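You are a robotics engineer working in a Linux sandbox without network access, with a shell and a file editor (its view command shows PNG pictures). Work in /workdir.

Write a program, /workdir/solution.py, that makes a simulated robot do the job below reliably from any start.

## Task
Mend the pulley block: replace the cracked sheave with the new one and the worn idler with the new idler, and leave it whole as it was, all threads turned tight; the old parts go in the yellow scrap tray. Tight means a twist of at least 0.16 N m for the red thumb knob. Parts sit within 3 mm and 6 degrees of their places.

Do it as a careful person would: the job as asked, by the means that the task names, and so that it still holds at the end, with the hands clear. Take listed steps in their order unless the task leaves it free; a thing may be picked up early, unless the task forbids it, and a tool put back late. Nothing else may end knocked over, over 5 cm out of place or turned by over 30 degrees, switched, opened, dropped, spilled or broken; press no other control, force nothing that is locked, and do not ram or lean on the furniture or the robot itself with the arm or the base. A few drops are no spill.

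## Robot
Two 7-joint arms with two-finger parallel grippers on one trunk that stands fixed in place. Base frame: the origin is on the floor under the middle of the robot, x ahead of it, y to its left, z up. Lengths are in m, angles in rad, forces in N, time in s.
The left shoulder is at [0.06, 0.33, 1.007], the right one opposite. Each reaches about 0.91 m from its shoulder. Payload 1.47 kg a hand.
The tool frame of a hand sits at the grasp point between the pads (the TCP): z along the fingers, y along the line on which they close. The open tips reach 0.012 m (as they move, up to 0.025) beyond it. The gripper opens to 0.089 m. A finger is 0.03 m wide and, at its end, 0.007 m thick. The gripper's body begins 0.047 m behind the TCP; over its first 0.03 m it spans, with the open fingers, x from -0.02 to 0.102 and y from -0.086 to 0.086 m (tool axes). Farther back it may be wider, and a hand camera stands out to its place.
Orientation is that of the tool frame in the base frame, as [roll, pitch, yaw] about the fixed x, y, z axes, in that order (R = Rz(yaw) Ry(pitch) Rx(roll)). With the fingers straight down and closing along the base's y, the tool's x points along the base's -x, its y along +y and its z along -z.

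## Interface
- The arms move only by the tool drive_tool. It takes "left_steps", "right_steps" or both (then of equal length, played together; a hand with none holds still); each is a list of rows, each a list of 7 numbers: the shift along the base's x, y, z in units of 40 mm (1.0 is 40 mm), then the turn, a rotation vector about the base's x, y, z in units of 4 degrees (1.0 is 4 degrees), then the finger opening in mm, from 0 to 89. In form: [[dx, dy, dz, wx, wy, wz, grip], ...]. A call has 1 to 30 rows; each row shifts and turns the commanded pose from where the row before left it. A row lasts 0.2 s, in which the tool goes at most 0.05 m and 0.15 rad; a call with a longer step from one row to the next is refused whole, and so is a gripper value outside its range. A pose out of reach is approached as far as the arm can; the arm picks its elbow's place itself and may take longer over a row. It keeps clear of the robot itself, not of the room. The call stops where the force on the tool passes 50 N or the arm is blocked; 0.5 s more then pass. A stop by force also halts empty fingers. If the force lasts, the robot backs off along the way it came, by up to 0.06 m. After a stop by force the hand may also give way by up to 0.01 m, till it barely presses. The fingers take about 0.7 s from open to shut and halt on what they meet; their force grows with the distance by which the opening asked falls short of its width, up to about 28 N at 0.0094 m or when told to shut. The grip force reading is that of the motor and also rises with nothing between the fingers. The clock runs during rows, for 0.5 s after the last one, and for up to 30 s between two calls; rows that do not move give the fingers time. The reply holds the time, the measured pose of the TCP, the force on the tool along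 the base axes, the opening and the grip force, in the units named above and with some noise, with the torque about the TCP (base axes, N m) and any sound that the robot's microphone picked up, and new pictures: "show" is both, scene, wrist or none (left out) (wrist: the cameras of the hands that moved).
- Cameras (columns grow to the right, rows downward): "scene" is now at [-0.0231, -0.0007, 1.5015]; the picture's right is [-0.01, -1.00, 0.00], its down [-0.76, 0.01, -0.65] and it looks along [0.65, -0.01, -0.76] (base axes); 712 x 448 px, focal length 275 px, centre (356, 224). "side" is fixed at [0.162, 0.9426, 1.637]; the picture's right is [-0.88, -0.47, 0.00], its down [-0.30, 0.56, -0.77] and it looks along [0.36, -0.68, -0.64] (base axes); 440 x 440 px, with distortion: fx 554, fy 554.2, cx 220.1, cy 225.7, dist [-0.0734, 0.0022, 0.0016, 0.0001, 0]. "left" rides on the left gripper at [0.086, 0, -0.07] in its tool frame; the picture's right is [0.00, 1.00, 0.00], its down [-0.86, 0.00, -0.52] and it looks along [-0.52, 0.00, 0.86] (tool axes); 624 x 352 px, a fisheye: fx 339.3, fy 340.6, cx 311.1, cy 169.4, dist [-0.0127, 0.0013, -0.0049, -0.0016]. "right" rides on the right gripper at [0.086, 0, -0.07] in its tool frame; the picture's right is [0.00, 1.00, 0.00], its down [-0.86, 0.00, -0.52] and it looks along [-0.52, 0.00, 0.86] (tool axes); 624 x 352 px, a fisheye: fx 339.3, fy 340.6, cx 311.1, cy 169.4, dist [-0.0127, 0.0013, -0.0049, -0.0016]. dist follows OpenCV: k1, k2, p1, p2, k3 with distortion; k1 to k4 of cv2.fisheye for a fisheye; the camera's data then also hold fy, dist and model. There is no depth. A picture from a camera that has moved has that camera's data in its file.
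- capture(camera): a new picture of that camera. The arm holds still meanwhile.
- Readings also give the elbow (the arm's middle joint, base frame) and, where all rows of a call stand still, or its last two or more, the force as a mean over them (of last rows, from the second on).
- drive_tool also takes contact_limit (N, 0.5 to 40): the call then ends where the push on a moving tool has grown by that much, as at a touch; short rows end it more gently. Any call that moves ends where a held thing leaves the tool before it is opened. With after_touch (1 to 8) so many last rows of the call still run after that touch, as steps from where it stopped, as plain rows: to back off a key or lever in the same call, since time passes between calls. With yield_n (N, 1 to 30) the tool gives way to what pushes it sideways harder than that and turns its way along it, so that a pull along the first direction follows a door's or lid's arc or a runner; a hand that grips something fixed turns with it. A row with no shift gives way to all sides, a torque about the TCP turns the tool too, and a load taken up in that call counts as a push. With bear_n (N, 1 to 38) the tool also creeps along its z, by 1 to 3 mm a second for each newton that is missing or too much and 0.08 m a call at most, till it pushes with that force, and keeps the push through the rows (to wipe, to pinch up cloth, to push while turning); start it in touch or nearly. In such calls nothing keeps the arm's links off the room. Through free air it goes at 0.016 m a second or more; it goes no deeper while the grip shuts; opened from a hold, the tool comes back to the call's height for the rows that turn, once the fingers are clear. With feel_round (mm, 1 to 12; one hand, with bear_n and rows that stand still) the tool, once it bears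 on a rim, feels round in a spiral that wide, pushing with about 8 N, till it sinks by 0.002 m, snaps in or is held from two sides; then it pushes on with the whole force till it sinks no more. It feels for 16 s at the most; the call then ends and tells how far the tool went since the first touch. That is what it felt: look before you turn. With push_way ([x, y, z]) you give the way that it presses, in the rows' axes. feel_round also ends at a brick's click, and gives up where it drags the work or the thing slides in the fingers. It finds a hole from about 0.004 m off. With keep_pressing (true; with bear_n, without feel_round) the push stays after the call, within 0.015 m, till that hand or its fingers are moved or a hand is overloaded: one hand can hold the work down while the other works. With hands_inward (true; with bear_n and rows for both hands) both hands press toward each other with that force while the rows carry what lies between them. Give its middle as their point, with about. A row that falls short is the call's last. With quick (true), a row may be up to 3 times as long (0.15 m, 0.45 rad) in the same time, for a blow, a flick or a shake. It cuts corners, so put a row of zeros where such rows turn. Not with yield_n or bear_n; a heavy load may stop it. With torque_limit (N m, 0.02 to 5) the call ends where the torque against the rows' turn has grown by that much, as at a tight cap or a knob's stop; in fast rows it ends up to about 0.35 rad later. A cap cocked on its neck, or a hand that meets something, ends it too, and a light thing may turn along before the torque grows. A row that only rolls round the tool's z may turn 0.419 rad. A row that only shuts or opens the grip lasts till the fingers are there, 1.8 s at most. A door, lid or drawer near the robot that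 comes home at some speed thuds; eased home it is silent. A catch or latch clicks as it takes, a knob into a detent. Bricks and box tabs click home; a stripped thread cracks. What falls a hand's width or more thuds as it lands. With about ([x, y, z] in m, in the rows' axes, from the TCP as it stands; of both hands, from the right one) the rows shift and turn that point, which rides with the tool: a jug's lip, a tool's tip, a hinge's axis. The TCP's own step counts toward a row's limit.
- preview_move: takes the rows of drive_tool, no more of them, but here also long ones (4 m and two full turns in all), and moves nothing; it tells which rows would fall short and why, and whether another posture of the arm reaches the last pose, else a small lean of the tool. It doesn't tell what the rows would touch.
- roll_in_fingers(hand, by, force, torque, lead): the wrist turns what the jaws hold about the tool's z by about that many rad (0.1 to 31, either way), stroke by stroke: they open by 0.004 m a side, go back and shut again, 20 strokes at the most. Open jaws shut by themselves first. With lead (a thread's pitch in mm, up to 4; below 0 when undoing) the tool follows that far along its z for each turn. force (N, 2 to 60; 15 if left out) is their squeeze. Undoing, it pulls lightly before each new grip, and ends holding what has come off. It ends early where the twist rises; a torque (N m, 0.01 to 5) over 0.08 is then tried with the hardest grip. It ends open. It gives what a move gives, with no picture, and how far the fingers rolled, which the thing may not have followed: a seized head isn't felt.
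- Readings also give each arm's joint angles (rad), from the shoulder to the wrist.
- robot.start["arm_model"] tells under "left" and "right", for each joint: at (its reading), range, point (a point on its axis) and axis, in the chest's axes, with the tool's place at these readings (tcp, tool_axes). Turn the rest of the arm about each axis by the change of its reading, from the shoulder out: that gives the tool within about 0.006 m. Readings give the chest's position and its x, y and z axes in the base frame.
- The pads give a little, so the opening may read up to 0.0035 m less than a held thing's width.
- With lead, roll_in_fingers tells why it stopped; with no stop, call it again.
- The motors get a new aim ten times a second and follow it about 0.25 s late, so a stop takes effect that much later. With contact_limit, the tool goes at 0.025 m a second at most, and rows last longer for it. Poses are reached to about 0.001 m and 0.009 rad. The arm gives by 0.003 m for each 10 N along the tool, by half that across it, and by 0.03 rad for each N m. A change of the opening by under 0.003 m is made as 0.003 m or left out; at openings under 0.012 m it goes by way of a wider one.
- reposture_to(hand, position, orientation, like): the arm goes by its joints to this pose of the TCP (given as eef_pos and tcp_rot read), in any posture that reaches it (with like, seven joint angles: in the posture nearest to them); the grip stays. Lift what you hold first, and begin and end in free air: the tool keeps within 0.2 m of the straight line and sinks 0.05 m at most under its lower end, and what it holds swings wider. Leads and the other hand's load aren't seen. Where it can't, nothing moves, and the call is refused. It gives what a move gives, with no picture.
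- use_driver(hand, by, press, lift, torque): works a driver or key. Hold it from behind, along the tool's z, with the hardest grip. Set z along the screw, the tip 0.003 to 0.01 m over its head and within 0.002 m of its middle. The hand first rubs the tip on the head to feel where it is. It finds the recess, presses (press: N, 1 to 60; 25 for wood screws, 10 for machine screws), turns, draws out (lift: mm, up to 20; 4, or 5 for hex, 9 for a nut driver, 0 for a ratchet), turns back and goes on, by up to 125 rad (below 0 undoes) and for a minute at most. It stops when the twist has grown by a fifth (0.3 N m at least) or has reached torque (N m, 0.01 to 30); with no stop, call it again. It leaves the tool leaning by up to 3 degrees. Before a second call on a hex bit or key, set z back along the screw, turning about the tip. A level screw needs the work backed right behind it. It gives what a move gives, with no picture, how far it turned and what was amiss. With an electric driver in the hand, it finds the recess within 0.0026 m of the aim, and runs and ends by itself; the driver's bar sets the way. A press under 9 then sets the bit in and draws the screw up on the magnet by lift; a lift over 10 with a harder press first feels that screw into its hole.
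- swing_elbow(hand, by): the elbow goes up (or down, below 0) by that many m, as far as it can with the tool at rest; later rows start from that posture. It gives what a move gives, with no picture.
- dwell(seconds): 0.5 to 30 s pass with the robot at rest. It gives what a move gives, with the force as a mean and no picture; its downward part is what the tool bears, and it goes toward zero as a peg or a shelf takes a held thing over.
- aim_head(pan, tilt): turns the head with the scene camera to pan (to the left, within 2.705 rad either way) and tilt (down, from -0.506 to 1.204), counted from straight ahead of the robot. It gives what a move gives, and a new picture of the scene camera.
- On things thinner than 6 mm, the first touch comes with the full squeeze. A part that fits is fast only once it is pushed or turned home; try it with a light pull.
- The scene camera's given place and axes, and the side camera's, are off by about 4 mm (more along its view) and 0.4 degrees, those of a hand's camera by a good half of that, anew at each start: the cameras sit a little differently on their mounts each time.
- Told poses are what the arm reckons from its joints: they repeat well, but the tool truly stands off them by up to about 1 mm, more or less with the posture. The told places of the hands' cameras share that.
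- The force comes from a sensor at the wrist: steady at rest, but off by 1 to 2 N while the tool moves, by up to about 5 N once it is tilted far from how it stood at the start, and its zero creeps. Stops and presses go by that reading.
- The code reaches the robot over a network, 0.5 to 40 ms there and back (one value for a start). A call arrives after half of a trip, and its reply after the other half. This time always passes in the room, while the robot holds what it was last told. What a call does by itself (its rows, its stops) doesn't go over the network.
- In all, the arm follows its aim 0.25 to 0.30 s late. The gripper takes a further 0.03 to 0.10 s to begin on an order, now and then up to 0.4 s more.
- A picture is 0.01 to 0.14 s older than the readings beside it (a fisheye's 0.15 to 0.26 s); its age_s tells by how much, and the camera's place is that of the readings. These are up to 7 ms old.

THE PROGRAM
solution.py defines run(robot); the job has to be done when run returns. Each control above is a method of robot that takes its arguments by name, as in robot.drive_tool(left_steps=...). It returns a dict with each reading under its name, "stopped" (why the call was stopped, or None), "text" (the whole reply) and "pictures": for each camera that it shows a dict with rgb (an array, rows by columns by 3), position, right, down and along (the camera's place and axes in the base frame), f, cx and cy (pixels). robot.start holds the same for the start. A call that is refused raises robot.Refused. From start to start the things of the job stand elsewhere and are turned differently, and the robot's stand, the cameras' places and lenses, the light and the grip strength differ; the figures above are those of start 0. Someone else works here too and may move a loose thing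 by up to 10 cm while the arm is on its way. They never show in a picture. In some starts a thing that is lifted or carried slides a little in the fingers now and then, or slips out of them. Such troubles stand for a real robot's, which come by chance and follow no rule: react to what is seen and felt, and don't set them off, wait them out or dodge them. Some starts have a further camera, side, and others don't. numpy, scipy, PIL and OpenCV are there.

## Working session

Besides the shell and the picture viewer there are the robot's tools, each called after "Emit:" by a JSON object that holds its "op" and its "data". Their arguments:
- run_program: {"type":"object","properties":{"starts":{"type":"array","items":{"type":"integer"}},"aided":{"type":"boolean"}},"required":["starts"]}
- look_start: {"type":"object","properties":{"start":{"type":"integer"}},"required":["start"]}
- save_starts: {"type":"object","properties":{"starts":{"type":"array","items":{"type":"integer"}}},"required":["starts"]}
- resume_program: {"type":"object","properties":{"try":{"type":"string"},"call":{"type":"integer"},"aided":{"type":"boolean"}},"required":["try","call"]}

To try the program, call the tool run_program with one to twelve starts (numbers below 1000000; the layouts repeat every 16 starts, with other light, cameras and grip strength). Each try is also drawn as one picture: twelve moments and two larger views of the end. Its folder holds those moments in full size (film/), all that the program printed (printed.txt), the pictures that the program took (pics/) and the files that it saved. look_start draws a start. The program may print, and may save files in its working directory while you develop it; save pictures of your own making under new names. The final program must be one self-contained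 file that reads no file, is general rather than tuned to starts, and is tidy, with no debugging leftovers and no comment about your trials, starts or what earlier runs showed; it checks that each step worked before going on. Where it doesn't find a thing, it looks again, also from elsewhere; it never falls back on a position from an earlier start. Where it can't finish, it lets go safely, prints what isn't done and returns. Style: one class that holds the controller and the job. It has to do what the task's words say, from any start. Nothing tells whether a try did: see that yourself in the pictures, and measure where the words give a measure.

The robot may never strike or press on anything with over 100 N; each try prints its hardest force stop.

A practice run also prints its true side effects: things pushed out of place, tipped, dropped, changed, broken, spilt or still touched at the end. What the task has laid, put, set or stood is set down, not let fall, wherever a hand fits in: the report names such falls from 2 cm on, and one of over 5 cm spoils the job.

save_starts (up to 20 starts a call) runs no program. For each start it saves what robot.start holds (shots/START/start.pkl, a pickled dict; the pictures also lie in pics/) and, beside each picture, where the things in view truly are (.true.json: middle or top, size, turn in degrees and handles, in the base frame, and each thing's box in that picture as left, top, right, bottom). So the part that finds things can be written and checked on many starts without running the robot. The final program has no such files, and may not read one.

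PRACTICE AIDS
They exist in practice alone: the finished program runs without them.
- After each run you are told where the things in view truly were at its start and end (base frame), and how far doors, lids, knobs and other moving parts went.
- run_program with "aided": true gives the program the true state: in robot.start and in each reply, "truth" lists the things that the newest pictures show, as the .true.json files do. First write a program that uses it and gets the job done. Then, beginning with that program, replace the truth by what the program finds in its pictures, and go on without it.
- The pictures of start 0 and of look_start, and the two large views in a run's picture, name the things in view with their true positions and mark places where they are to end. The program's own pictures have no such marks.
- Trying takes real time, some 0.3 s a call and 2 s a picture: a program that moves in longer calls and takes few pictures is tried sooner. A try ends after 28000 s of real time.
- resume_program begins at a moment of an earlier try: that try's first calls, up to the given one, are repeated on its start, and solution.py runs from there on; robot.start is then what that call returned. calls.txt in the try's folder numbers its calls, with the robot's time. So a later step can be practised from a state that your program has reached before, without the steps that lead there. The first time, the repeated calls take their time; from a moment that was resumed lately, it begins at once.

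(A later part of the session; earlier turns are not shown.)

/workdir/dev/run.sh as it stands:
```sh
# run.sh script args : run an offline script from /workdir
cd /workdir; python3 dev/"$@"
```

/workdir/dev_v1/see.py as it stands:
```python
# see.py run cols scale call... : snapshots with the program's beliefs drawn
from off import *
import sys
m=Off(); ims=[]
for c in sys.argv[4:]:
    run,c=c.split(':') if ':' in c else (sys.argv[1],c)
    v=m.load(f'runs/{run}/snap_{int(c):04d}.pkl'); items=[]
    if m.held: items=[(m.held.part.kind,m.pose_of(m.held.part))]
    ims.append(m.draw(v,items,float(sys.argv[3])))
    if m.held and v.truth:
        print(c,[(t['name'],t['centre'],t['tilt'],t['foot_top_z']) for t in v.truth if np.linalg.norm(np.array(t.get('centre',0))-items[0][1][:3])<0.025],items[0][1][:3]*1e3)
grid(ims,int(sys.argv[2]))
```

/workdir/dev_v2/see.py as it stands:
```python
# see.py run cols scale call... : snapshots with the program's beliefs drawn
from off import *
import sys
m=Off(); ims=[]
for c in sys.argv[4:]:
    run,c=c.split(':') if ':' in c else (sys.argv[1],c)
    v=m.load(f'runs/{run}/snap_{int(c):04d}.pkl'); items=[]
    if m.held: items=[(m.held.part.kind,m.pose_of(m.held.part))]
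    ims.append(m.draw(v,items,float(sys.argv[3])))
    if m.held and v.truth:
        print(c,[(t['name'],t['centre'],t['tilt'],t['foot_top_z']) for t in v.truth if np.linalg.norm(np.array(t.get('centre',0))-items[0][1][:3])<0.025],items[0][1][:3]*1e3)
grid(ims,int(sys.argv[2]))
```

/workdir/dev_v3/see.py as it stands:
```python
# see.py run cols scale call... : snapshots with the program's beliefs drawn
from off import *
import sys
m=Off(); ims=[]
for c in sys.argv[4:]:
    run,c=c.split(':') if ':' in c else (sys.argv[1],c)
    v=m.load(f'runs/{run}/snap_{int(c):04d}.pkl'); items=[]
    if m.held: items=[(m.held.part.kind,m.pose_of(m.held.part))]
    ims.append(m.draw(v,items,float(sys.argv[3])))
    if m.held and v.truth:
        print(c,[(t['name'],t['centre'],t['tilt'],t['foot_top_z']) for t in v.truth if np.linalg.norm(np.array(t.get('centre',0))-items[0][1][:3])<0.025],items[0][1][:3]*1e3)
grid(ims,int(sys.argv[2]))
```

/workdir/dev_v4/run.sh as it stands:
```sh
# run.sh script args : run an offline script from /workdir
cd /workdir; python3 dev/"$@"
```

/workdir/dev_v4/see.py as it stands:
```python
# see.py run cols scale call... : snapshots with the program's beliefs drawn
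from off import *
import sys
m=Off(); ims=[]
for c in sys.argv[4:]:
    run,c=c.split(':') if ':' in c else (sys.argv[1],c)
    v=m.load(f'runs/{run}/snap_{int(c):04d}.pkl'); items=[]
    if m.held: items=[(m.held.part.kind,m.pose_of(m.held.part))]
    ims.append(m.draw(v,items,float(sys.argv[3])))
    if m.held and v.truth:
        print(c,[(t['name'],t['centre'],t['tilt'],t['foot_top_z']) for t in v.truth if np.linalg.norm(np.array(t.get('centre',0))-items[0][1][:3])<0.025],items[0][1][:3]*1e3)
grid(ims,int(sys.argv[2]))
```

Emit:
{"op": "run_program", "data": {"starts": [44,45,46,47,48,49,50,51,52,53,54,55], "aided": false}}

```text
start 44: the program ran to its end; ended at 813 s after 564 calls; force stops 0; side effects: none; picture: runs/026_start44/film.png
truly, at the start (base frame, m): new sheave middle [0.589, 0.135, 0.781], turned -101.0 degrees; new idler middle [0.492, 0.244, 0.781], turned -111.0 degrees; cable keeper middle [0.57, -0.03, 0.806], turned -90.0 degrees; cover bar middle [0.57, -0.03, 0.83], turned -90.0 degrees; red thumb knob middle [0.57, 0.017, 0.845], turned -90.0 degrees; red thumb knob middle [0.57, -0.077, 0.845], turned -90.0 degrees; cracked sheave middle [0.57, 0.017, 0.806], turned -90.0 degrees; worn idler middle [0.57, -0.077, 0.806], turned -90.0 degrees; scrap top [0.56, -0.29, 0.776], turned -90.0 degrees; yellow scrap tray middle [0.56, -0.29, 0.784], turned -90.0 degrees; pulley bracket middle [0.57, -0.03, 0.809], turned -90.0 degrees; pulley board middle [0.6, -0.03, 0.766], turned -90.0 degrees
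truly, at the end (base frame, m): new sheave middle [0.57, 0.017, 0.806], turned -131.0 degrees; new idler middle [0.57, -0.077, 0.806], turned 68.0 degrees; cable keeper middle [0.57, -0.03, 0.806], turned -90.0 degrees; cover bar middle [0.571, -0.03, 0.83], turned -90.0 degrees; red thumb knob middle [0.57, 0.017, 0.845], turned 103.0 degrees; red thumb knob middle [0.57, -0.077, 0.845], turned -55.0 degrees; cracked sheave middle [0.558, -0.259, 0.785], turned -70.0 degrees; worn idler middle [0.561, -0.321, 0.785], turned -90.0 degrees; scrap top [0.56, -0.29, 0.776], turned -90.0 degrees; yellow scrap tray middle [0.56, -0.29, 0.784], turned -90.0 degrees
The pulley block is mended.

start 45: the program ran to its end; ended at 806 s after 556 calls; force stops 0; side effects: none; picture: runs/026_start45/film.png
truly, at the start (base frame, m): brass spacer middle [0.57, 0.017, 0.82], turned -90.0 degrees; new sheave middle [0.658, 0.141, 0.781], turned 14.0 degrees; brass spacer middle [0.57, -0.077, 0.791], turned -90.0 degrees; brass spacer middle [0.57, -0.077, 0.82], turned -90.0 degrees; new idler middle [0.577, 0.248, 0.781], turned 87.0 degrees; cable keeper middle [0.57, -0.03, 0.806], turned -90.0 degrees; cover bar middle [0.57, -0.03, 0.83], turned -90.0 degrees; red thumb knob middle [0.57, 0.017, 0.845], turned -90.0 degrees; red thumb knob middle [0.57, -0.077, 0.845], turned -90.0 degrees; cracked sheave middle [0.57, 0.017, 0.806], turned -90.0 degrees; worn idler middle [0.57, -0.077, 0.806], turned -90.0 degrees; scrap top [0.56, -0.29, 0.776], turned -90.0 degrees; pulley bracket middle [0.57, -0.03, 0.809], turned -90.0 degrees; yellow scrap tray middle [0.56, -0.29, 0.784], turned -90.0 degrees; pulley board middle [0.6, -0.03, 0.766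], turned -90.0 degrees
truly, at the end (base frame, m): brass spacer middle [0.57, 0.017, 0.82], turned 39.0 degrees; new sheave middle [0.57, 0.017, 0.806], turned -6.0 degrees; brass spacer middle [0.569, -0.077, 0.791], turned -90.0 degrees; brass spacer middle [0.569, -0.076, 0.82], turned -49.0 degrees; new idler middle [0.57, -0.077, 0.806], turned -93.0 degrees; cable keeper middle [0.569, -0.029, 0.806], turned -90.0 degrees; cover bar middle [0.569, -0.029, 0.83], turned -90.0 degrees; red thumb knob middle [0.569, 0.017, 0.845], turned 142.0 degrees; red thumb knob middle [0.57, -0.077, 0.845], turned -58.0 degrees; cracked sheave middle [0.559, -0.259, 0.785], turned -70.0 degrees; worn idler middle [0.559, -0.32, 0.785], turned -90.0 degrees; scrap top [0.56, -0.29, 0.776], turned -90.0 degrees; yellow scrap tray middle [0.56, -0.29, 0.784], turned -90.0 degrees
truly, parts that move: check scale tare button slides from 0 (shut) to 2 (open) mm: -0 at the start, -0 to -0 on the way, -0 at the end
The pulley block is mended.

start 46: the program ran to its end; ended at 782 s after 531 calls; force stops 0; side effects: none; picture: runs/026_start46/film.png
truly, at the start (base frame, m): brass spacer middle [0.57, 0.167, 0.791], turned -90.0 degrees; brass spacer middle [0.57, 0.167, 0.82], turned -90.0 degrees; new sheave middle [0.586, 0.378, 0.781], turned -17.0 degrees; brass spacer middle [0.57, 0.073, 0.791], turned -90.0 degrees; brass spacer middle [0.57, 0.073, 0.82], turned -90.0 degrees; new idler middle [0.617, 0.281, 0.781], turned 19.0 degrees; cable keeper middle [0.57, 0.12, 0.806], turned -90.0 degrees; cover bar middle [0.57, 0.12, 0.83], turned -90.0 degrees; red thumb knob middle [0.57, 0.167, 0.845], turned -90.0 degrees; red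 thumb knob middle [0.57, 0.073, 0.845], turned -90.0 degrees; cracked sheave middle [0.57, 0.167, 0.806], turned -90.0 degrees; worn idler middle [0.57, 0.073, 0.806], turned -90.0 degrees; scrap top [0.56, -0.14, 0.776], turned -90.0 degrees; pulley bracket middle [0.57, 0.12, 0.809], turned -90.0 degrees; yellow scrap tray middle [0.56, -0.14, 0.784], turned -90.0 degrees; pulley board middle [0.6, 0.12, 0.766], turned -90.0 degrees
truly, at the end (base frame, m): brass spacer middle [0.57, 0.166, 0.791], turned -90.0 degrees; brass spacer middle [0.57, 0.166, 0.82], turned 49.0 degrees; new sheave middle [0.57, 0.166, 0.806], turned 133.0 degrees; brass spacer middle [0.569, 0.073, 0.791], turned -90.0 degrees; brass spacer middle [0.569, 0.072, 0.82], turned 113.0 degrees; new idler middle [0.569, 0.072, 0.806], turned -121.0 degrees; cable keeper middle [0.569, 0.12, 0.806], turned -90.0 degrees; cover bar middle [0.57, 0.12, 0.83], turned -91.0 degrees; red thumb knob middle [0.57, 0.167, 0.845], turned 68.0 degrees; red thumb knob middle [0.569, 0.073, 0.845], turned 146.0 degrees; cracked sheave middle [0.561, -0.11, 0.785], turned -110.0 degrees; worn idler middle [0.561, -0.172, 0.785], turned -70.0 degrees; scrap top [0.561, -0.14, 0.776], turned -90.0 degrees
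The pulley block is mended.

start 47: the program ran to its end; ended at 781 s after 521 calls; force stops 0; side effects: none; picture: runs/026_start47/film.png
truly, at the start (base frame, m): new sheave middle [0.543, 0.244, 0.781], turned 36.0 degrees; new idler middle [0.424, -0.044, 0.781], turned 98.0 degrees; cable keeper middle [0.52, -0.03, 0.806], turned -90.0 degrees; cover bar middle [0.52, -0.03, 0.83], turned -90.0 degrees; red thumb knob middle [0.52, 0.017, 0.845], turned -90.0 degrees; red thumb knob middle [0.52, -0.077, 0.845], turned -90.0 degrees; cracked sheave middle [0.52, 0.017, 0.806], turned -90.0 degrees; worn idler middle [0.52, -0.077, 0.806], turned -90.0 degrees; scrap top [0.51, -0.29, 0.776], turned -90.0 degrees; yellow scrap tray middle [0.51, -0.29, 0.784], turned -90.0 degrees; pulley bracket middle [0.52, -0.03, 0.809], turned -90.0 degrees; pulley board middle [0.55, -0.03, 0.766], turned -90.0 degrees
truly, at the end (base frame, m): new sheave middle [0.52, 0.017, 0.806], turned 16.0 degrees; new idler middle [0.519, -0.077, 0.806], turned 8.0 degrees; cable keeper middle [0.52, -0.029, 0.806], turned -90.0 degrees; cover bar middle [0.52, -0.03, 0.83], turned -90.0 degrees; red thumb knob middle [0.52, 0.017, 0.845], turned 140.0 degrees; red thumb knob middle [0.519, -0.077, 0.845], turned -62.0 degrees; cracked sheave middle [0.508, -0.259, 0.785], turned -70.0 degrees; worn idler middle [0.511, -0.321, 0.785], turned -90.0 degrees; scrap top [0.51, -0.29, 0.776], turned -90.0 degrees; yellow scrap tray middle [0.51, -0.29, 0.784], turned -90.0 degrees
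truly, parts that move: check scale tare button slides from 0 (shut) to 2 (open) mm: -0 at the start, -0 to -0 on the way, -0 at the end
The pulley block is mended.

start 48: the program ran to its end; ended at 832 s after 558 calls; force stops 0; side effects: none; picture: runs/026_start48/film.png
truly, at the start (base frame, m): brass spacer middle [0.62, 0.117, 0.82], turned -90.0 degrees; new sheave middle [0.63, 0.38, 0.781], turned -170.0 degrees; brass spacer middle [0.62, 0.023, 0.791], turned -90.0 degrees; brass spacer middle [0.62, 0.023, 0.82], turned -90.0 degrees; new idler middle [0.683, 0.277, 0.781], turned 21.0 degrees; cable keeper middle [0.62, 0.07, 0.806], turned -90.0 degrees; cover bar middle [0.62, 0.07, 0.83], turned -90.0 degrees; red thumb knob middle [0.62, 0.117, 0.845], turned -90.0 degrees; red thumb knob middle [0.62, 0.023, 0.845], turned -90.0 degrees; cracked sheave middle [0.62, 0.117, 0.806], turned -90.0 degrees; worn idler middle [0.62, 0.023, 0.806], turned -90.0 degrees; scrap top [0.61, -0.19, 0.776], turned -90.0 degrees; yellow scrap tray middle [0.61, -0.19, 0.784], turned -90.0 degrees; pulley bracket middle [0.62, 0.07, 0.809], turned -90.0 degrees; pulley board middle [0.65, 0.07, 0.766], turned -90.0 degrees
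truly, at the end (base frame, m): brass spacer middle [0.621, 0.117, 0.82], turned 47.0 degrees; new sheave middle [0.621, 0.116, 0.806], turned -39.0 degrees; brass spacer middle [0.621, 0.023, 0.791], turned -90.0 degrees; brass spacer middle [0.621, 0.023, 0.82], turned -91.0 degrees; new idler middle [0.621, 0.023, 0.806], turned -119.0 degrees; cable keeper middle [0.621, 0.07, 0.806], turned -90.0 degrees; cover bar middle [0.621, 0.069, 0.83], turned -90.0 degrees; red thumb knob middle [0.621, 0.117, 0.845], turned -39.0 degrees; red thumb knob middle [0.621, 0.023, 0.845], turned -112.0 degrees; cracked sheave middle [0.611, -0.162, 0.785], turned -74.0 degrees; worn idler middle [0.611, -0.221, 0.785], turned -87.0 degrees; scrap top [0.611, -0.19, 0.776], turned -90.0 degrees
truly, parts that move: check scale tare button slides from 0 (shut) to 2 (open) mm: -0 at the start, -0 to -0 on the way, -0 at the end
The pulley block is mended.

start 49: the program ran to its end; ended at 801 s after 546 calls; force stops 0; side effects: none; picture: runs/026_start49/film.png
truly, at the start (base frame, m): new sheave middle [0.549, 0.248, 0.781], turned -125.0 degrees; new idler middle [0.437, 0.234, 0.781], turned 47.0 degrees; cable keeper middle [0.52, 0.07, 0.806], turned -90.0 degrees; cover bar middle [0.52, 0.07, 0.83], turned -90.0 degrees; red thumb knob middle [0.52, 0.117, 0.845], turned -90.0 degrees; red thumb knob middle [0.52, 0.023, 0.845], turned -90.0 degrees; cracked sheave middle [0.52, 0.117, 0.806], turned -90.0 degrees; worn idler middle [0.52, 0.023, 0.806], turned -90.0 degrees; scrap top [0.51, -0.19, 0.776], turned -90.0 degrees; yellow scrap tray middle [0.51, -0.19, 0.784], turned -90.0 degrees; pulley bracket middle [0.52,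 0.07, 0.809], turned -90.0 degrees; pulley board middle [0.55, 0.07, 0.766], turned -90.0 degrees
truly, at the end (base frame, m): new sheave middle [0.518, 0.117, 0.806], turned -5.0 degrees; new idler middle [0.517, 0.023, 0.806], turned -103.0 degrees; cable keeper middle [0.517, 0.07, 0.806], turned -91.0 degrees; cover bar middle [0.518, 0.071, 0.83], turned -91.0 degrees; red thumb knob middle [0.519, 0.117, 0.845], turned 105.0 degrees; red thumb knob middle [0.517, 0.023, 0.845], turned 158.0 degrees; cracked sheave middle [0.51, -0.16, 0.785], turned -71.0 degrees; worn idler middle [0.51, -0.221, 0.785], turned -88.0 degrees; scrap top [0.51, -0.19, 0.776], turned -90.0 degrees; yellow scrap tray middle [0.51, -0.19, 0.784], turned -90.0 degrees
truly, parts that move: check scale tare button slides from 0 (shut) to 2 (open) mm: -0 at the start, -0 to -0 on the way, -0 at the end
The pulley block is mended.

start 50: the program ran to its end; ended at 790 s after 547 calls; force stops 0; side effects: none; picture: runs/026_start50/film.png
truly, at the start (base frame, m): brass spacer middle [0.62, 0.017, 0.82], turned -90.0 degrees; new sheave middle [0.545, 0.147, 0.781], turned 99.0 degrees; brass spacer middle [0.62, -0.077, 0.791], turned -90.0 degrees; brass spacer middle [0.62, -0.077, 0.82], turned -90.0 degrees; new idler middle [0.564, 0.289, 0.781], turned -132.0 degrees; cable keeper middle [0.62, -0.03, 0.806], turned -90.0 degrees; cover bar middle [0.62, -0.03, 0.83], turned -90.0 degrees; red thumb knob middle [0.62, 0.017, 0.845], turned -90.0 degrees; red thumb knob middle [0.62, -0.077, 0.845], turned -90.0 degrees; cracked sheave middle [0.62, 0.017, 0.806], turned -90.0 degrees; worn idler middle [0.62, -0.077, 0.806], turned -90.0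 degrees; scrap top [0.61, -0.29, 0.776], turned -90.0 degrees; yellow scrap tray middle [0.61, -0.29, 0.784], turned -90.0 degrees; pulley bracket middle [0.62, -0.03, 0.809], turned -90.0 degrees; pulley board middle [0.65, -0.03, 0.766], turned -90.0 degrees
truly, at the end (base frame, m): brass spacer middle [0.62, 0.017, 0.82], turned 48.0 degrees; new sheave middle [0.62, 0.017, 0.806], turned 89.0 degrees; brass spacer middle [0.619, -0.077, 0.791], turned -90.0 degrees; brass spacer middle [0.62, -0.077, 0.82], turned 133.0 degrees; new idler middle [0.62, -0.077, 0.806], turned 48.0 degrees; cable keeper middle [0.62, -0.03, 0.806], turned -90.0 degrees; cover bar middle [0.621, -0.03, 0.83], turned -90.0 degrees; red thumb knob middle [0.62, 0.017, 0.845], turned 136.0 degrees; red thumb knob middle [0.62, -0.077, 0.845], turned -98.0 degrees; cracked sheave middle [0.611, -0.26, 0.785], turned -70.0 degrees; worn idler middle [0.61, -0.322, 0.785], turned -89.0 degrees; scrap top [0.61, -0.29, 0.776], turned -90.0 degrees
truly, parts that move: check scale tare button slides from 0 (shut) to 2 (open) mm: -0 at the start, -0 to -0 on the way, -0 at the end
The pulley block is mended.

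start 51: the program ran to its end; ended at 780 s after 535 calls; force stops 0; side effects: none; picture: runs/026_start51/film.png
truly, at the start (base frame, m): new sheave middle [0.721, 0.175, 0.781], turned 103.0 degrees; new idler middle [0.722, 0.067, 0.781], turned 113.0 degrees; cable keeper middle [0.67, -0.08, 0.806], turned -90.0 degrees; cover bar middle [0.67, -0.08, 0.83], turned -90.0 degrees; red thumb knob middle [0.67, -0.033, 0.845], turned -90.0 degrees; red thumb knob middle [0.67, -0.127, 0.845], turned -90.0 degrees; cracked sheave middle [0.67, -0.033, 0.806], turned -90.0 degrees; worn idler middle [0.67, -0.127, 0.806], turned -90.0 degrees; scrap top [0.66, -0.34, 0.776], turned -90.0 degrees; yellow scrap tray middle [0.66, -0.34, 0.784], turned -90.0 degrees; pulley bracket middle [0.67, -0.08, 0.809], turned -90.0 degrees; pulley board middle [0.7, -0.08, 0.766], turned -90.0 degrees
truly, at the end (base frame, m): brass spacer middle [0.67, -0.033, 0.82], turned -77.0 degrees; new sheave middle [0.67, -0.033, 0.806], turned -7.0 degrees; brass spacer middle [0.67, -0.127, 0.791], turned -90.0 degrees; brass spacer middle [0.67, -0.127, 0.82], turned 140.0 degrees; new idler middle [0.67, -0.127, 0.806], turned 113.0 degrees; cable keeper middle [0.67, -0.08, 0.806], turned -90.0 degrees; cover bar middle [0.67, -0.08, 0.83], turned -90.0 degrees; red thumb knob middle [0.67, -0.033, 0.845], turned 123.0 degrees; red thumb knob middle [0.67, -0.127, 0.845], turned -9.0 degrees; cracked sheave middle [0.657, -0.312, 0.785], turned -71.0 degrees; worn idler middle [0.66, -0.374, 0.785], turned -90.0 degrees; scrap top [0.66, -0.343, 0.776], turned -91.0 degrees
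truly, parts that move: check scale tare button slides from 0 (shut) to 2 (open) mm: -0 at the start, -0 to -0 on the way, -0 at the end
The pulley block is mended.

start 52: the program ran to its end; ended at 850 s after 589 calls; force stops 0; side effects: none; picture: runs/026_start52/film.png
truly, at the start (base frame, m): brass spacer middle [0.62, -0.033, 0.82], turned -90.0 degrees; new sheave middle [0.549, 0.074, 0.781], turned -45.0 degrees; brass spacer middle [0.62, -0.127, 0.791], turned -90.0 degrees; brass spacer middle [0.62, -0.127, 0.82], turned -90.0 degrees; new idler middle [0.526, 0.218, 0.781], turned -156.0 degrees; cable keeper middle [0.62, -0.08, 0.806], turned -90.0 degrees; cover bar middle [0.62, -0.08, 0.83], turned -90.0 degrees; red thumb knob middle [0.62, -0.033, 0.845], turned -90.0 degrees; red thumb knob middle [0.62, -0.127, 0.845], turned -90.0 degrees; cracked sheave middle [0.62, -0.033, 0.806], turned -90.0 degrees; worn idler middle [0.62, -0.127, 0.806], turned -90.0 degrees; scrap top [0.61, -0.34, 0.776], turned -90.0 degrees; pulley bracket middle [0.62, -0.08, 0.809], turned -90.0 degrees; yellow scrap tray middle [0.61, -0.34, 0.784], turned -90.0 degrees; pulley board middle [0.65, -0.08, 0.766], turned -90.0 degrees
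truly, at the end (base frame, m): brass spacer middle [0.62, -0.033, 0.82], turned -87.0 degrees; new sheave middle [0.62, -0.033, 0.806], turned -65.0 degrees; brass spacer middle [0.619, -0.127, 0.791], turned -91.0 degrees; brass spacer middle [0.619, -0.128, 0.82], turned 132.0 degrees; new idler middle [0.619, -0.128, 0.806], turned 13.0 degrees; cable keeper middle [0.62, -0.08, 0.806], turned -91.0 degrees; cover bar middle [0.62, -0.079, 0.83], turned -91.0 degrees; red thumb knob middle [0.62, -0.033, 0.845], turned 177.0 degrees; red thumb knob middle [0.619, -0.127, 0.845], turned -25.0 degrees; cracked sheave middle [0.608, -0.31, 0.785], turned -70.0 degrees; worn idler middle [0.61, -0.371, 0.785], turned -90.0 degrees; scrap top [0.61, -0.34, 0.776], turned -90.0 degrees; yellow scrap tray middle [0.61, -0.34, 0.784], turned -90.0 degrees
The pulley block is mended.

start 53: the program ran to its end; ended at 780 s after 516 calls; force stops 0; side effects: none; picture: runs/026_start53/film.png
truly, at the start (base frame, m): new sheave middle [0.622, 0.129, 0.781], turned -143.0 degrees; new idler middle [0.561, 0.26, 0.781], turned -108.0 degrees; cable keeper middle [0.62, -0.03, 0.806], turned -90.0 degrees; cover bar middle [0.62, -0.03, 0.83], turned -90.0 degrees; red thumb knob middle [0.62, 0.017, 0.845], turned -90.0 degrees; red thumb knob middle [0.62, -0.077, 0.845], turned -90.0 degrees; cracked sheave middle [0.62, 0.017, 0.806], turned -90.0 degrees; worn idler middle [0.62, -0.077, 0.806], turned -90.0 degrees; scrap top [0.61, -0.29, 0.776], turned -90.0 degrees; yellow scrap tray middle [0.61, -0.29, 0.784], turned -90.0 degrees; pulley bracket middle [0.62, -0.03, 0.809], turned -90.0 degrees; pulley board middle [0.65,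 -0.03, 0.766], turned -90.0 degrees
truly, at the end (base frame, m): new sheave middle [0.62, 0.017, 0.806], turned -163.0 degrees; new idler middle [0.62, -0.077, 0.806], turned 72.0 degrees; cable keeper middle [0.621, -0.03, 0.806], turned -90.0 degrees; cover bar middle [0.62, -0.029, 0.83], turned -90.0 degrees; red thumb knob middle [0.62, 0.017, 0.845], turned 138.0 degrees; red thumb knob middle [0.62, -0.077, 0.845], turned -25.0 degrees; cracked sheave middle [0.608, -0.26, 0.785], turned -70.0 degrees; worn idler middle [0.61, -0.321, 0.785], turned -90.0 degrees; scrap top [0.61, -0.29, 0.776], turned -90.0 degrees
truly, parts that move: check scale tare button slides from 0 (shut) to 2 (open) mm: -0 at the start, -0 to -0 on the way, -0 at the end
The pulley block is mended.

start 54: the program ran to its end; ended at 827 s after 547 calls; force stops 0; side effects: none; picture: runs/026_start54/film.png
truly, at the start (base frame, m): new sheave middle [0.628, 0.481, 0.778], turned 136.0 degrees; brass spacer middle [0.67, 0.073, 0.791], turned -90.0 degrees; new idler middle [0.641, 0.297, 0.781], turned 124.0 degrees; cable keeper middle [0.67, 0.12, 0.806], turned -90.0 degrees; cover bar middle [0.67, 0.12, 0.83], turned -90.0 degrees; red thumb knob middle [0.67, 0.167, 0.845], turned -90.0 degrees; red thumb knob middle [0.67, 0.073, 0.845], turned -90.0 degrees; cracked sheave middle [0.67, 0.167, 0.806], turned -90.0 degrees; worn idler middle [0.67, 0.073, 0.806], turned -90.0 degrees; scrap top [0.66, -0.14, 0.776], turned -90.0 degrees; pulley bracket middle [0.67, 0.12, 0.809], turned -90.0 degrees; yellow scrap tray middle [0.66, -0.14, 0.784], turned -90.0 degrees; pulley board middle [0.7, 0.12, 0.766], turned -90.0 degrees
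truly, at the end (base frame, m): new sheave middle [0.669, 0.167, 0.806], turned 105.0 degrees; brass spacer middle [0.668, 0.073, 0.791], turned -91.0 degrees; new idler middle [0.668, 0.073, 0.806], turned -57.0 degrees; cable keeper middle [0.668, 0.12, 0.806], turned -91.0 degrees; cover bar middle [0.668, 0.119, 0.83], turned -91.0 degrees; red thumb knob middle [0.669, 0.167, 0.845], turned -109.0 degrees; red thumb knob middle [0.668, 0.073, 0.845], turned -77.0 degrees; cracked sheave middle [0.629, -0.14, 0.785], turned -41.0 degrees; worn idler middle [0.688, -0.141, 0.785], turned -141.0 degrees; scrap top [0.66, -0.14, 0.776], turned -90.0 degrees
truly, parts that move: check scale tare button slides from 0 (shut) to 2 (open) mm: -0 at the start, -0 to -0 on the way, -0 at the end
The pulley block is mended.

start 55: the program ran to its end; ended at 808 s after 555 calls; force stops 0; side effects: none; picture: runs/026_start55/film.png
truly, at the start (base frame, m): brass spacer middle [0.67, 0.167, 0.82], turned -90.0 degrees; new sheave middle [0.609, 0.351, 0.781], turned -168.0 degrees; brass spacer middle [0.67, 0.073, 0.791], turned -90.0 degrees; brass spacer middle [0.67, 0.073, 0.82], turned -90.0 degrees; new idler middle [0.744, 0.37, 0.781], turned 27.0 degrees; cable keeper middle [0.67, 0.12, 0.806], turned -90.0 degrees; cover bar middle [0.67, 0.12, 0.83], turned -90.0 degrees; red thumb knob middle [0.67, 0.167, 0.845], turned -90.0 degrees; red thumb knob middle [0.67, 0.073, 0.845], turned -90.0 degrees; cracked sheave middle [0.67, 0.167, 0.806], turned -90.0 degrees; worn idler middle [0.67, 0.073, 0.806], turned -90.0 degrees; scrap top [0.66, -0.14, 0.776], turned -90.0 degrees; pulley bracket middle [0.67, 0.12, 0.809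], turned -90.0 degrees; pulley board middle [0.7, 0.12, 0.766], turned -90.0 degrees; yellow scrap tray middle [0.66, -0.14, 0.784], turned -90.0 degrees
truly, at the end (base frame, m): brass spacer middle [0.669, 0.167, 0.82], turned 49.0 degrees; new sheave middle [0.669, 0.167, 0.806], turned -88.0 degrees; brass spacer middle [0.668, 0.073, 0.791], turned -91.0 degrees; brass spacer middle [0.668, 0.073, 0.82], turned 121.0 degrees; new idler middle [0.668, 0.073, 0.806], turned -55.0 degrees; cable keeper middle [0.668, 0.12, 0.806], turned -91.0 degrees; cover bar middle [0.669, 0.119, 0.83], turned -91.0 degrees; red thumb knob middle [0.669, 0.167, 0.845], turned -111.0 degrees; red thumb knob middle [0.668, 0.073, 0.845], turned 67.0 degrees; cracked sheave middle [0.626, -0.14, 0.785], turned -45.0 degrees; worn idler middle [0.688, -0.14, 0.785], turned -141.0 degrees; scrap top [0.66, -0.14, 0.776], turned -90.0 degrees
truly, parts that move: check scale tare button slides from 0 (shut) to 2 (open) mm: -0 at the start, -0 to -0 on the way, -0 at the end
The pulley block is mended.
```

```bash
cd /workdir; cat dev/brief.sh; for s in 44 45 46 47 48 49 50 51 52 53 54 55; do echo "--- $s"; grep -E '!!|False|recover|shove|None|tighten True|search' runs/026_start$s/log.txt | grep -v '^    #' | grep -v 'holds_on_thread False' | grep -v 'direct False'| cut -c1-100 | tr '\n' ';' | sed 's/  */ /g'; echo; done
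```

```text
# brief.sh RUNDIR : one line per transfer with its events
awk '/^== /{printf "\n%s %s %s %s %s:",$3,$4,$5,$6,$7} /!! (pick|park|fit|scrap|unscrew|transfer)/{printf " !%s:%s",$2,substr($3,1,7)} /^  search/{printf " search"} /^  DROP/{printf " DROP"} /^  shove/{printf " shove"} /^  park/{printf " park"} /^  unfold/{printf " unf"} /> probe/{printf "."} /> (thread_on|start_knob|set_down|close_in|tighten) False/{printf " %s-F",$2} /^END/{printf "\n%s\n",$0}' runs/$1/log.txt
--- 44
 search new sheave left t52; search new idler left t60; > locate knob None; search tray right t364; > tighten True Tz 0.28 zero -0.02 raised 0.0; > tighten True Tz 0.26 zero 0.0 raised 0.0;
--- 45
 search new sheave left t56; search new idler left t63; search tray right t362; > locate knob None; search spacer right t500; > tighten True Tz 0.28 zero 0.01 raised 0.0; > tighten True Tz 0.28 zero 0.0 raised 0.0;
--- 46
 search new sheave left t53; search new idler left t66; search tray right t355; > locate spacer None; > tighten True Tz 0.25 zero -0.03 raised 0.1; > tighten True Tz 0.25 zero -0.03 raised 0.0;
--- 47
 search new sheave left t54; search new idler right t62; > locate knob None; search tray right t367; > tighten True Tz 0.29 zero 0.0 raised 0.0; > tighten True Tz 0.27 zero 0.0 raised 0.0;
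--- 48
 search new sheave left t54; search new idler left t68; > locate knob None; search tray right t377; !! lift_off Slipped(); !! pick Slipped(); recover old idler tray t422; > tighten True Tz 0.28 zero 0.02 raised 0.0; > tighten True Tz 0.34 zero 0.04 raised 0.1;
--- 49
 search new sheave left t51; search new idler left t64; search tray right t366; !! lift_off Slipped(); !! pick Slipped(); recover old idler tray t408; > locate bar None; search bar left t542; > tighten True Tz 0.29 zero -0.01 raised 0.0; > tighten True Tz 0.28 zero 0.0 raised 0.0;
--- 50
 search new sheave left t52; search new idler left t59; search tray right t356; search spacer right t490; > tighten True Tz 0.3 zero 0.03 raised 0.0; > tighten True Tz 0.26 zero 0.0 raised 0.0;
--- 51
 search new sheave left t54; search new idler left t62; search tray right t363; > close_in False; search bar right t531; > tighten True Tz 0.26 zero -0.01 raised 0.0; > tighten True Tz 0.27 zero -0.02 raised 0.0;
--- 52
 search new sheave left t54; search new idler left t62; !! lift_off Slipped(); !! pick Slipped(); recover bar board t309; search tray right t378; > locate spacer None; search spacer right t484; > tighten True Tz 0.28 zero 0.01 raised 0.0; > tighten True Tz 0.3 zero 0.0 raised 0.1;
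--- 53
 search new sheave left t55; search new idler left t63; search tray right t363; > tighten True Tz 0.28 zero -0.01 raised 0.0; > tighten True Tz 0.3 zero -0.01 raised 0.0;
--- 54
 search new sheave left t58; search new idler left t72; search tray right t365; search new sheave left t458; > locate new idler None; > tighten True Tz 0.27 zero 0.01 raised 0.1; > tighten True Tz 0.3 zero 0.0 raised 0.0;
--- 55
 search new sheave left t54; search new idler left t67; > locate new idler None; search tray right t367; > locate new idler None; search new idler left t466; > tighten True Tz 0.28 zero -0.01 raised 0.0; > tighten True Tz 0.26 zero 0.0 raised 0.0;
```

View /workdir/runs/026_start54/film.png

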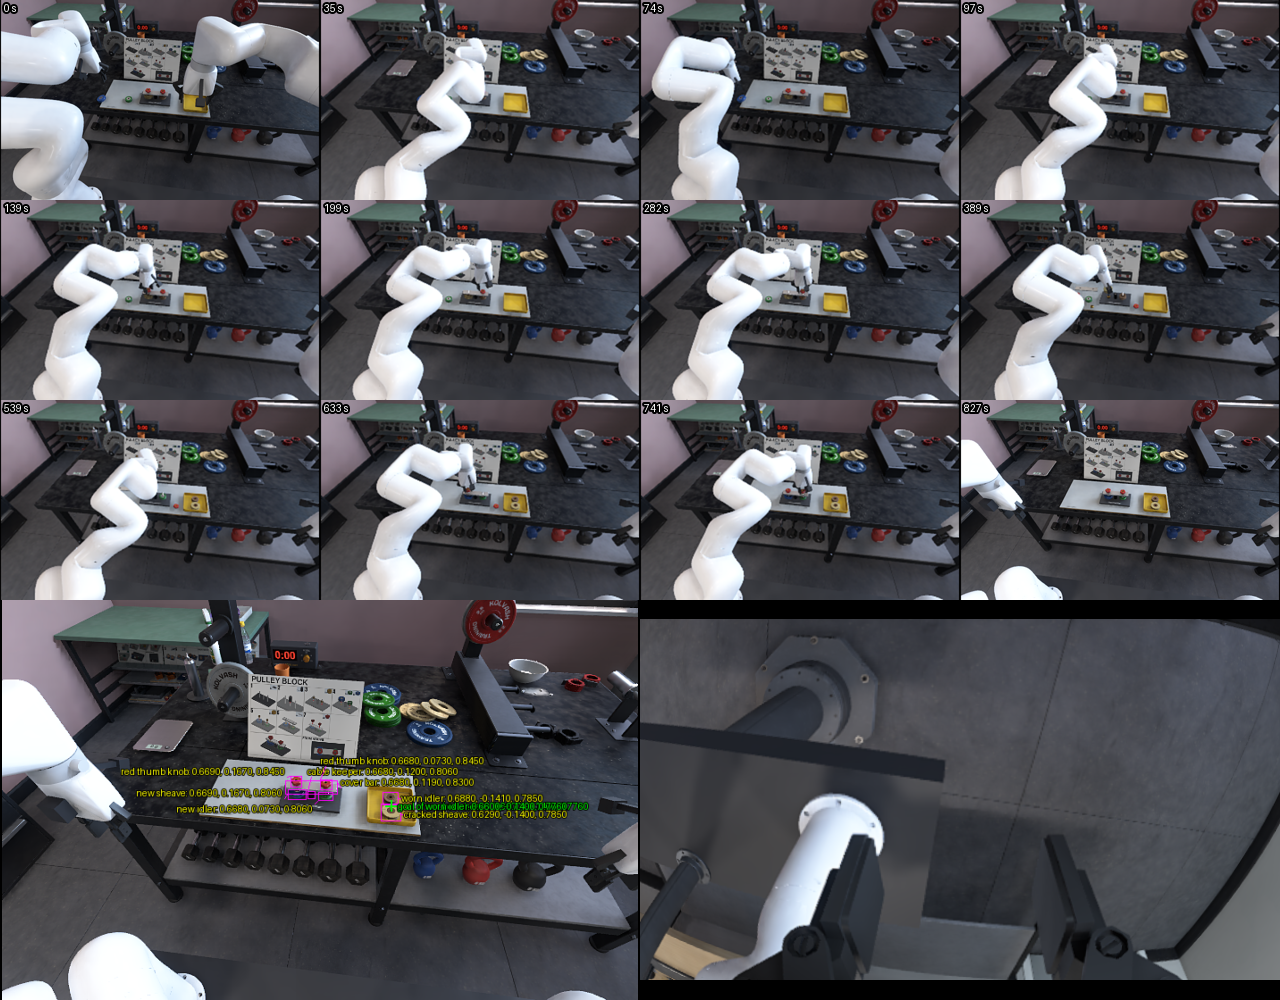

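```bash
cd /workdir; grep -B22 -A14 'close_in False' runs/026_start51/log.txt | cut -c1-190
```

```text
    #355 t516 r n3 d[  0.   0. -11.] w0 g0 con=3.0 -> [ 670.7 -126.6  878.9] F [ 0.3 -0.3 -0.1] Tz 0.0 W19.2 J [ 0.8  0.8 -0.8  1.2] 
    #356 t516 r n1 d[-0.5 -0.5  0. ] w0 g0 -> [ 670.6 -126.8  878.9] F [ 0.2 -0.4 -0.4] Tz 0.0 W19.2 J [ 0.8  0.8 -0.8  1.2] 
    #357 t519 r n9 d[  0.    0.  -32.6] w0 g0 con=6.0 -> [ 670.2 -127.4  845.7] F [ 0.2 -0.4 -0.2] Tz 0.0 W19.2 J [ 0.8  0.9 -0.8  1.2] 
    #358 t520 r n5 d[  0.   0. -10.] w0 g0 con=5.0 -> [ 670.4 -127.1  842.2] F [ 0.1 -0.7  0.4] Tz 0.0 W19.2 J [ 0.8  0.9 -0.8  1.2] stopped in row 5 (right hand): the force on the tool chan
  > thread_on True
  release pin t520
    #359 t521 r n1 d[0. 0. 0.] w0 g31 -> [ 670.4 -127.2  842.2] F [ 0.  -0.6  0. ] Tz 0.0 W31.2 J [ 0.8  0.9 -0.8  1.2] 
    #360 t522 r n3 d[ 0.   0.  58.2] w0 g31 -> [ 670.1 -127.9  900.4] F [ 0.  -0.5 -0.1] Tz -0.01 W31.2 J [ 0.8  0.8 -0.8  1.2] 
== transfer bar pin t522
  pick bar pin t522
  > plan_pick right lean 0.0 yaw -180 open 0.047 cost 3.41 direct True
    #361 t524 r n3 d[0. 0. 0.] w52 g47 -> [ 670.7 -127.8  900.6] F [ 0.1 -0.4  0.1] Tz -0.01 W47.2 J [ 0.7  0.8 -0.7  0.4] 
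    #362 t525 r n6 d[ 32.4 -89.5  -0.2] w18 g47 -> [ 702.6 -217.   899.7] F [ 0.5 -0.4  0.1] Tz 0.0 W47.2 J [ 0.5  0.8 -0.6 -0. ] 
    #363 look right pick
  > locate bar at [ 702.6 -217.5  772.4] rpy[  0.    0.  -90.6] score 0.96
    #364 t527 r n6 d[  0.   -0.5 -80.6] w0 g47 -> [ 702.8 -217.7  819.3] F [-0.1 -0.2  0.1] Tz 0.0 W47.2 J [ 0.6  0.9 -0.6 -0.1] 
    #365 look right approach
  > locate bar at [ 702.3 -217.4  772.4] rpy[  0.    0.  -90.5] score 0.94
    #366 t528 r n2 d[-0.5  0.3 -6.2] w0 g47 -> [ 701.9 -216.5  813.5] F [ 0.1 -0.3 -0.1] Tz 0.0 W47.2 J [ 0.6  0.9 -0.6 -0.1] 
    #367 t529 r n1 d[ 0.4 -0.9  0. ] w0 g47 -> [ 703.  -217.9  813.5] F [ 0.2 -0.4 -0.1] Tz 0.0 W47.2 J [ 0.6  0.9 -0.6 -0.1] 
    #368 t530 r n1 d[-0.7  0.5  0. ] w0 g47 -> [ 702.  -218.   813.4] F [ 0.2 -0.3 -0.2] Tz 0.0 W47.2 J [ 0.6  0.9 -0.6 -0.1] 
    #369 t531 r n4 d[  0.    0.  -14.3] w0 g47 con=4.0 -> [ 702.6 -217.7  801.4] F [ 0.  -0.5  0.1] Tz 0.0 W47.2 J [ 0.6  0.9 -0.6 -0.1] stopped in row 4 (right hand): the force on the tool 
  > close_in False
  search bar right t531
    #370 t533 r n4 d[ 0.  0. 99.] w0 g89 -> [ 702.1 -218.1  899.8] F [ 0.2 -0.6 -0.2] Tz 0.01 W88.4 J [ 0.5  0.8 -0.6 -0. ] 
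    #371 t534 r n5 d[ 0.2  0.7 40.6] w8 g89 -> [ 702.4 -216.9  941. ] F [ 0.3 -0.4 -0.1] Tz 0.0 W88.4 J [ 0.5  0.7 -0.6 -0.2] 
    #372 look right search
  > locate bar at [ 702.5 -217.5  772.4] rpy[  0.    0.  -90.5] score 0.96
    #373 t536 r n6 d[0. 0. 0.] w137 g89 -> [ 702.1 -217.1  940.9] F [ 0.1 -0.5 -0.3] Tz 0.0 W88.4 J [ 0.3  0.7 -0.2 -2.4] 
    #374 t538 r n5 d[  0.4  -0.4 -40.5] w0 g89 -> [ 702.8 -217.   900.4] F [ 0.1 -0.6  0. ] Tz 0.0 W88.4 J [ 0.3  0.7 -0.2 -2.4] 
    #375 look right examine
  > examine bar at [ 702.5 -217.7  772.4] rpy[  0.    0.  -90.5] sure True
  > plan_pick right lean 0.0 yaw -180 open 0.047 cost 2.85 direct True
    #376 t540 r n7 d[0. 0. 0.] w-146 g47 -> [ 702.9 -217.3  900.5] F [-0.1 -0.7  0.1] Tz -0.01 W47.2 J [ 0.6  0.8 -0.6 -0. ] 
    #377 t542 r n3 d[-0.4 -0.4 -0.1] w0 g47 -> [ 701.8 -217.5  900.7] F [ 0.3 -0.4 -0.1] Tz -0.01 W47.2 J [ 0.6  0.8 -0.6 -0. ] 
    #378 look right pick
  > locate bar at [ 702.4 -217.5  772.4] rpy[  0.    0.  -90.5] score 0.96
```

```bash
cd /workdir; grep -A16 '^    #378 ' runs/026_start51/log.txt | cut -c1-260; grep '^    #369 ' runs/026_start51/log.txt; grep -n 'follow_plate' runs/026_start51/log.txt | cut -c1-120; grep -n -A12 'transfer bar board' runs/026_start51/log.txt | grep -v '#' ; grep -E 'tray' runs/026_start51/log.txt | cut -c1-140
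```

```text
    #378 look right pick
  > locate bar at [ 702.4 -217.5  772.4] rpy[  0.    0.  -90.5] score 0.96
    #379 t544 r n6 d[  0.6  -0.  -81.6] w-0 g47 -> [ 702.8 -217.6  818.2] F [ 0.2 -0.4  0.2] Tz 0.0 W47.2 J [ 0.6  0.9 -0.6 -0.1] 
    #380 look right approach
  > locate bar at [ 702.6 -217.3  772.4] rpy[  0.    0.  -90.5] score 0.94
    #381 t544 r n2 d[-0.2  0.3 -5.1] w-0 g47 -> [ 702.7 -217.2  813.6] F [ 0.3 -0.4 -0.1] Tz 0.0 W47.2 J [ 0.6  0.9 -0.6 -0.1] 
    #382 t546 r n4 d[  0.    0.  -14.5] w0 g47 con=4.0 -> [ 703.2 -217.3  801.3] F [-1.2 -0.6  3. ] Tz 0.04 W47.6 J [ 0.5  0.9 -0.6 -0.1] 
    #383 t547 r n1 d[0. 0. 0.] w0 g0 -> [ 703.8 -217.3  801.8] F [-1.8  0.6  3.9] Tz 0.09 W34.0 J [ 0.5  0.9 -0.6 -0.1] 
  > close_in True
    #384 look right pick
  > measure_grip bar at [ 703.3 -217.3  772.4] rpy[  0.    0.  -90.2] score 0.91 off [-0.5 -0.  29.4]
  lift_off right bar t547
    #385 t549 r n6 d[ 0.   0.  98.6] w0 g0 -> [ 702.4 -218.2  897.4] F [-0.3 -0.6 -1.7] Tz -0.01 W34.0 J [ 0.6  0.8 -0.6 -0. ] 
    #386 t550 r n1 d[1.4 0.9 3. ] w0 g0 -> [ 704.6 -216.4  900.8] F [ 0.  -0.3 -1.1] Tz -0.01 W34.0 J [ 0.6  0.8 -0.6 -0. ] 
  fit bar t550
    #387 t551 r n2 d[0. 0. 0.] w47 g0 -> [ 703.8 -216.7  900.7] F [-0.5  0.1 -1.2] Tz 0.0 W34.0 J [ 0.5  0.8 -0.5 -0.8] 
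    #388 t553 r n9 d[-33.5 137.1  -0.3] w44 g0 -> [670.2 -79.1 900.4] F [ 0.1 -0.3 -1.1] Tz 0.0 W34.0 J [ 0.6  0.8 -0.3 -1.3] 
    #369 t531 r n4 d[  0.    0.  -14.3] w0 g47 con=4.0 -> [ 702.6 -217.7  801.4] F [ 0.  -0.5  0.1] Tz 0.0 W47.2 J [ 0.6  0.9 -0.6 -0.1] stopped in row 4 (right hand): the force on the tool changed by as much as was asked; the commanded pose now l
79:  > follow_plate plate at [670.1 -80.1 772.4] rpy[0.  0.  0.1] score 0.59
159:  > follow_plate plate at [670.  -78.2 772.4] rpy[ 0.  0. -0.] score 0.83
255:  > follow_plate plate at [670.1 -79.5 772.4] rpy[0. 0. 0.] score 0.79
278:  > follow_plate plate at [670.1 -80.1 772.4] rpy[ 0.  0. -0.] score 0.89
287:  > follow_plate plate at [670.2 -80.3 772.4] rpy[ 0.  0. -0.] score 0.92
314:  > follow_plate plate at [670.  -80.2 772.4] rpy[ 0.   0.  -0.1] score 0.92
349:  > follow_plate plate at [670.1 -80.6 772.4] rpy[ 0.   0.  -0.1] score 0.84
376:  > follow_plate plate at [669.9 -78.5 772.4] rpy[ 0.   0.  -0.1] score 0.76
422:  > follow_plate plate at [670.4 -79.9 772.4] rpy[0.  0.  1.1] score 0.69
464:  > follow_plate plate at [668.3 -78.3 772.4] rpy[0.  0.  0.9] score 0.73
502:  > follow_plate plate at [670.3 -80.7 772.4] rpy[ 0.  0. -0.] score 0.82
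537:  > follow_plate plate at [670.3 -80.1 772.4] rpy[ 0.   0.  -0.1] score 0.93
595:  > follow_plate plate at [670.2 -80.1 772.4] rpy[ 0.   0.  -0.1] score 0.74
629:  > follow_plate plate at [670.2 -79.9 772.4] rpy[ 0.  0. -0.] score 0.74
718:  > follow_plate plate at [670.  -79.1 772.4] rpy[0.  0.  0.1] score 0.62
249:== transfer bar board t299
250-  pick bar board t299
251-  > plan_pick right lean 0.0 yaw -90 open 0.047 cost 3.10 direct False
255-  > follow_plate plate at [670.1 -79.5 772.4] rpy[0. 0. 0.] score 0.79
259-  > close_in True
260-  lift_off right bar t307
  > survey ['plate at [671.8 -75.  768.3] rpy[ 0.   0.  -0.2]', 'new sheave at [715.5 177.7 768.3] rpy[0. 0. 0.]', 'new idler at [713.   70.
== transfer old sheave tray t363
  search tray right t363
  > locate tray at [ 654.4 -340.9  772.4] rpy[0.  0.  0.1] score 0.86
  pick old sheave tray t366
  > locate tray at [ 657.4 -341.3  772.4] rpy[ 0.   0.  -0.1] score 0.63
  release tray t386
== transfer old idler tray t388
  pick old idler tray t388
  > locate tray at [ 660.6 -339.6  772.4] rpy[ 0.   0.  -0.3] score 0.81
  release tray t408
```

```bash
cd /workdir; sh dev/run.sh see.py 026_start51 2 1.0 363 365 378 380
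```

```text
(no output)
```

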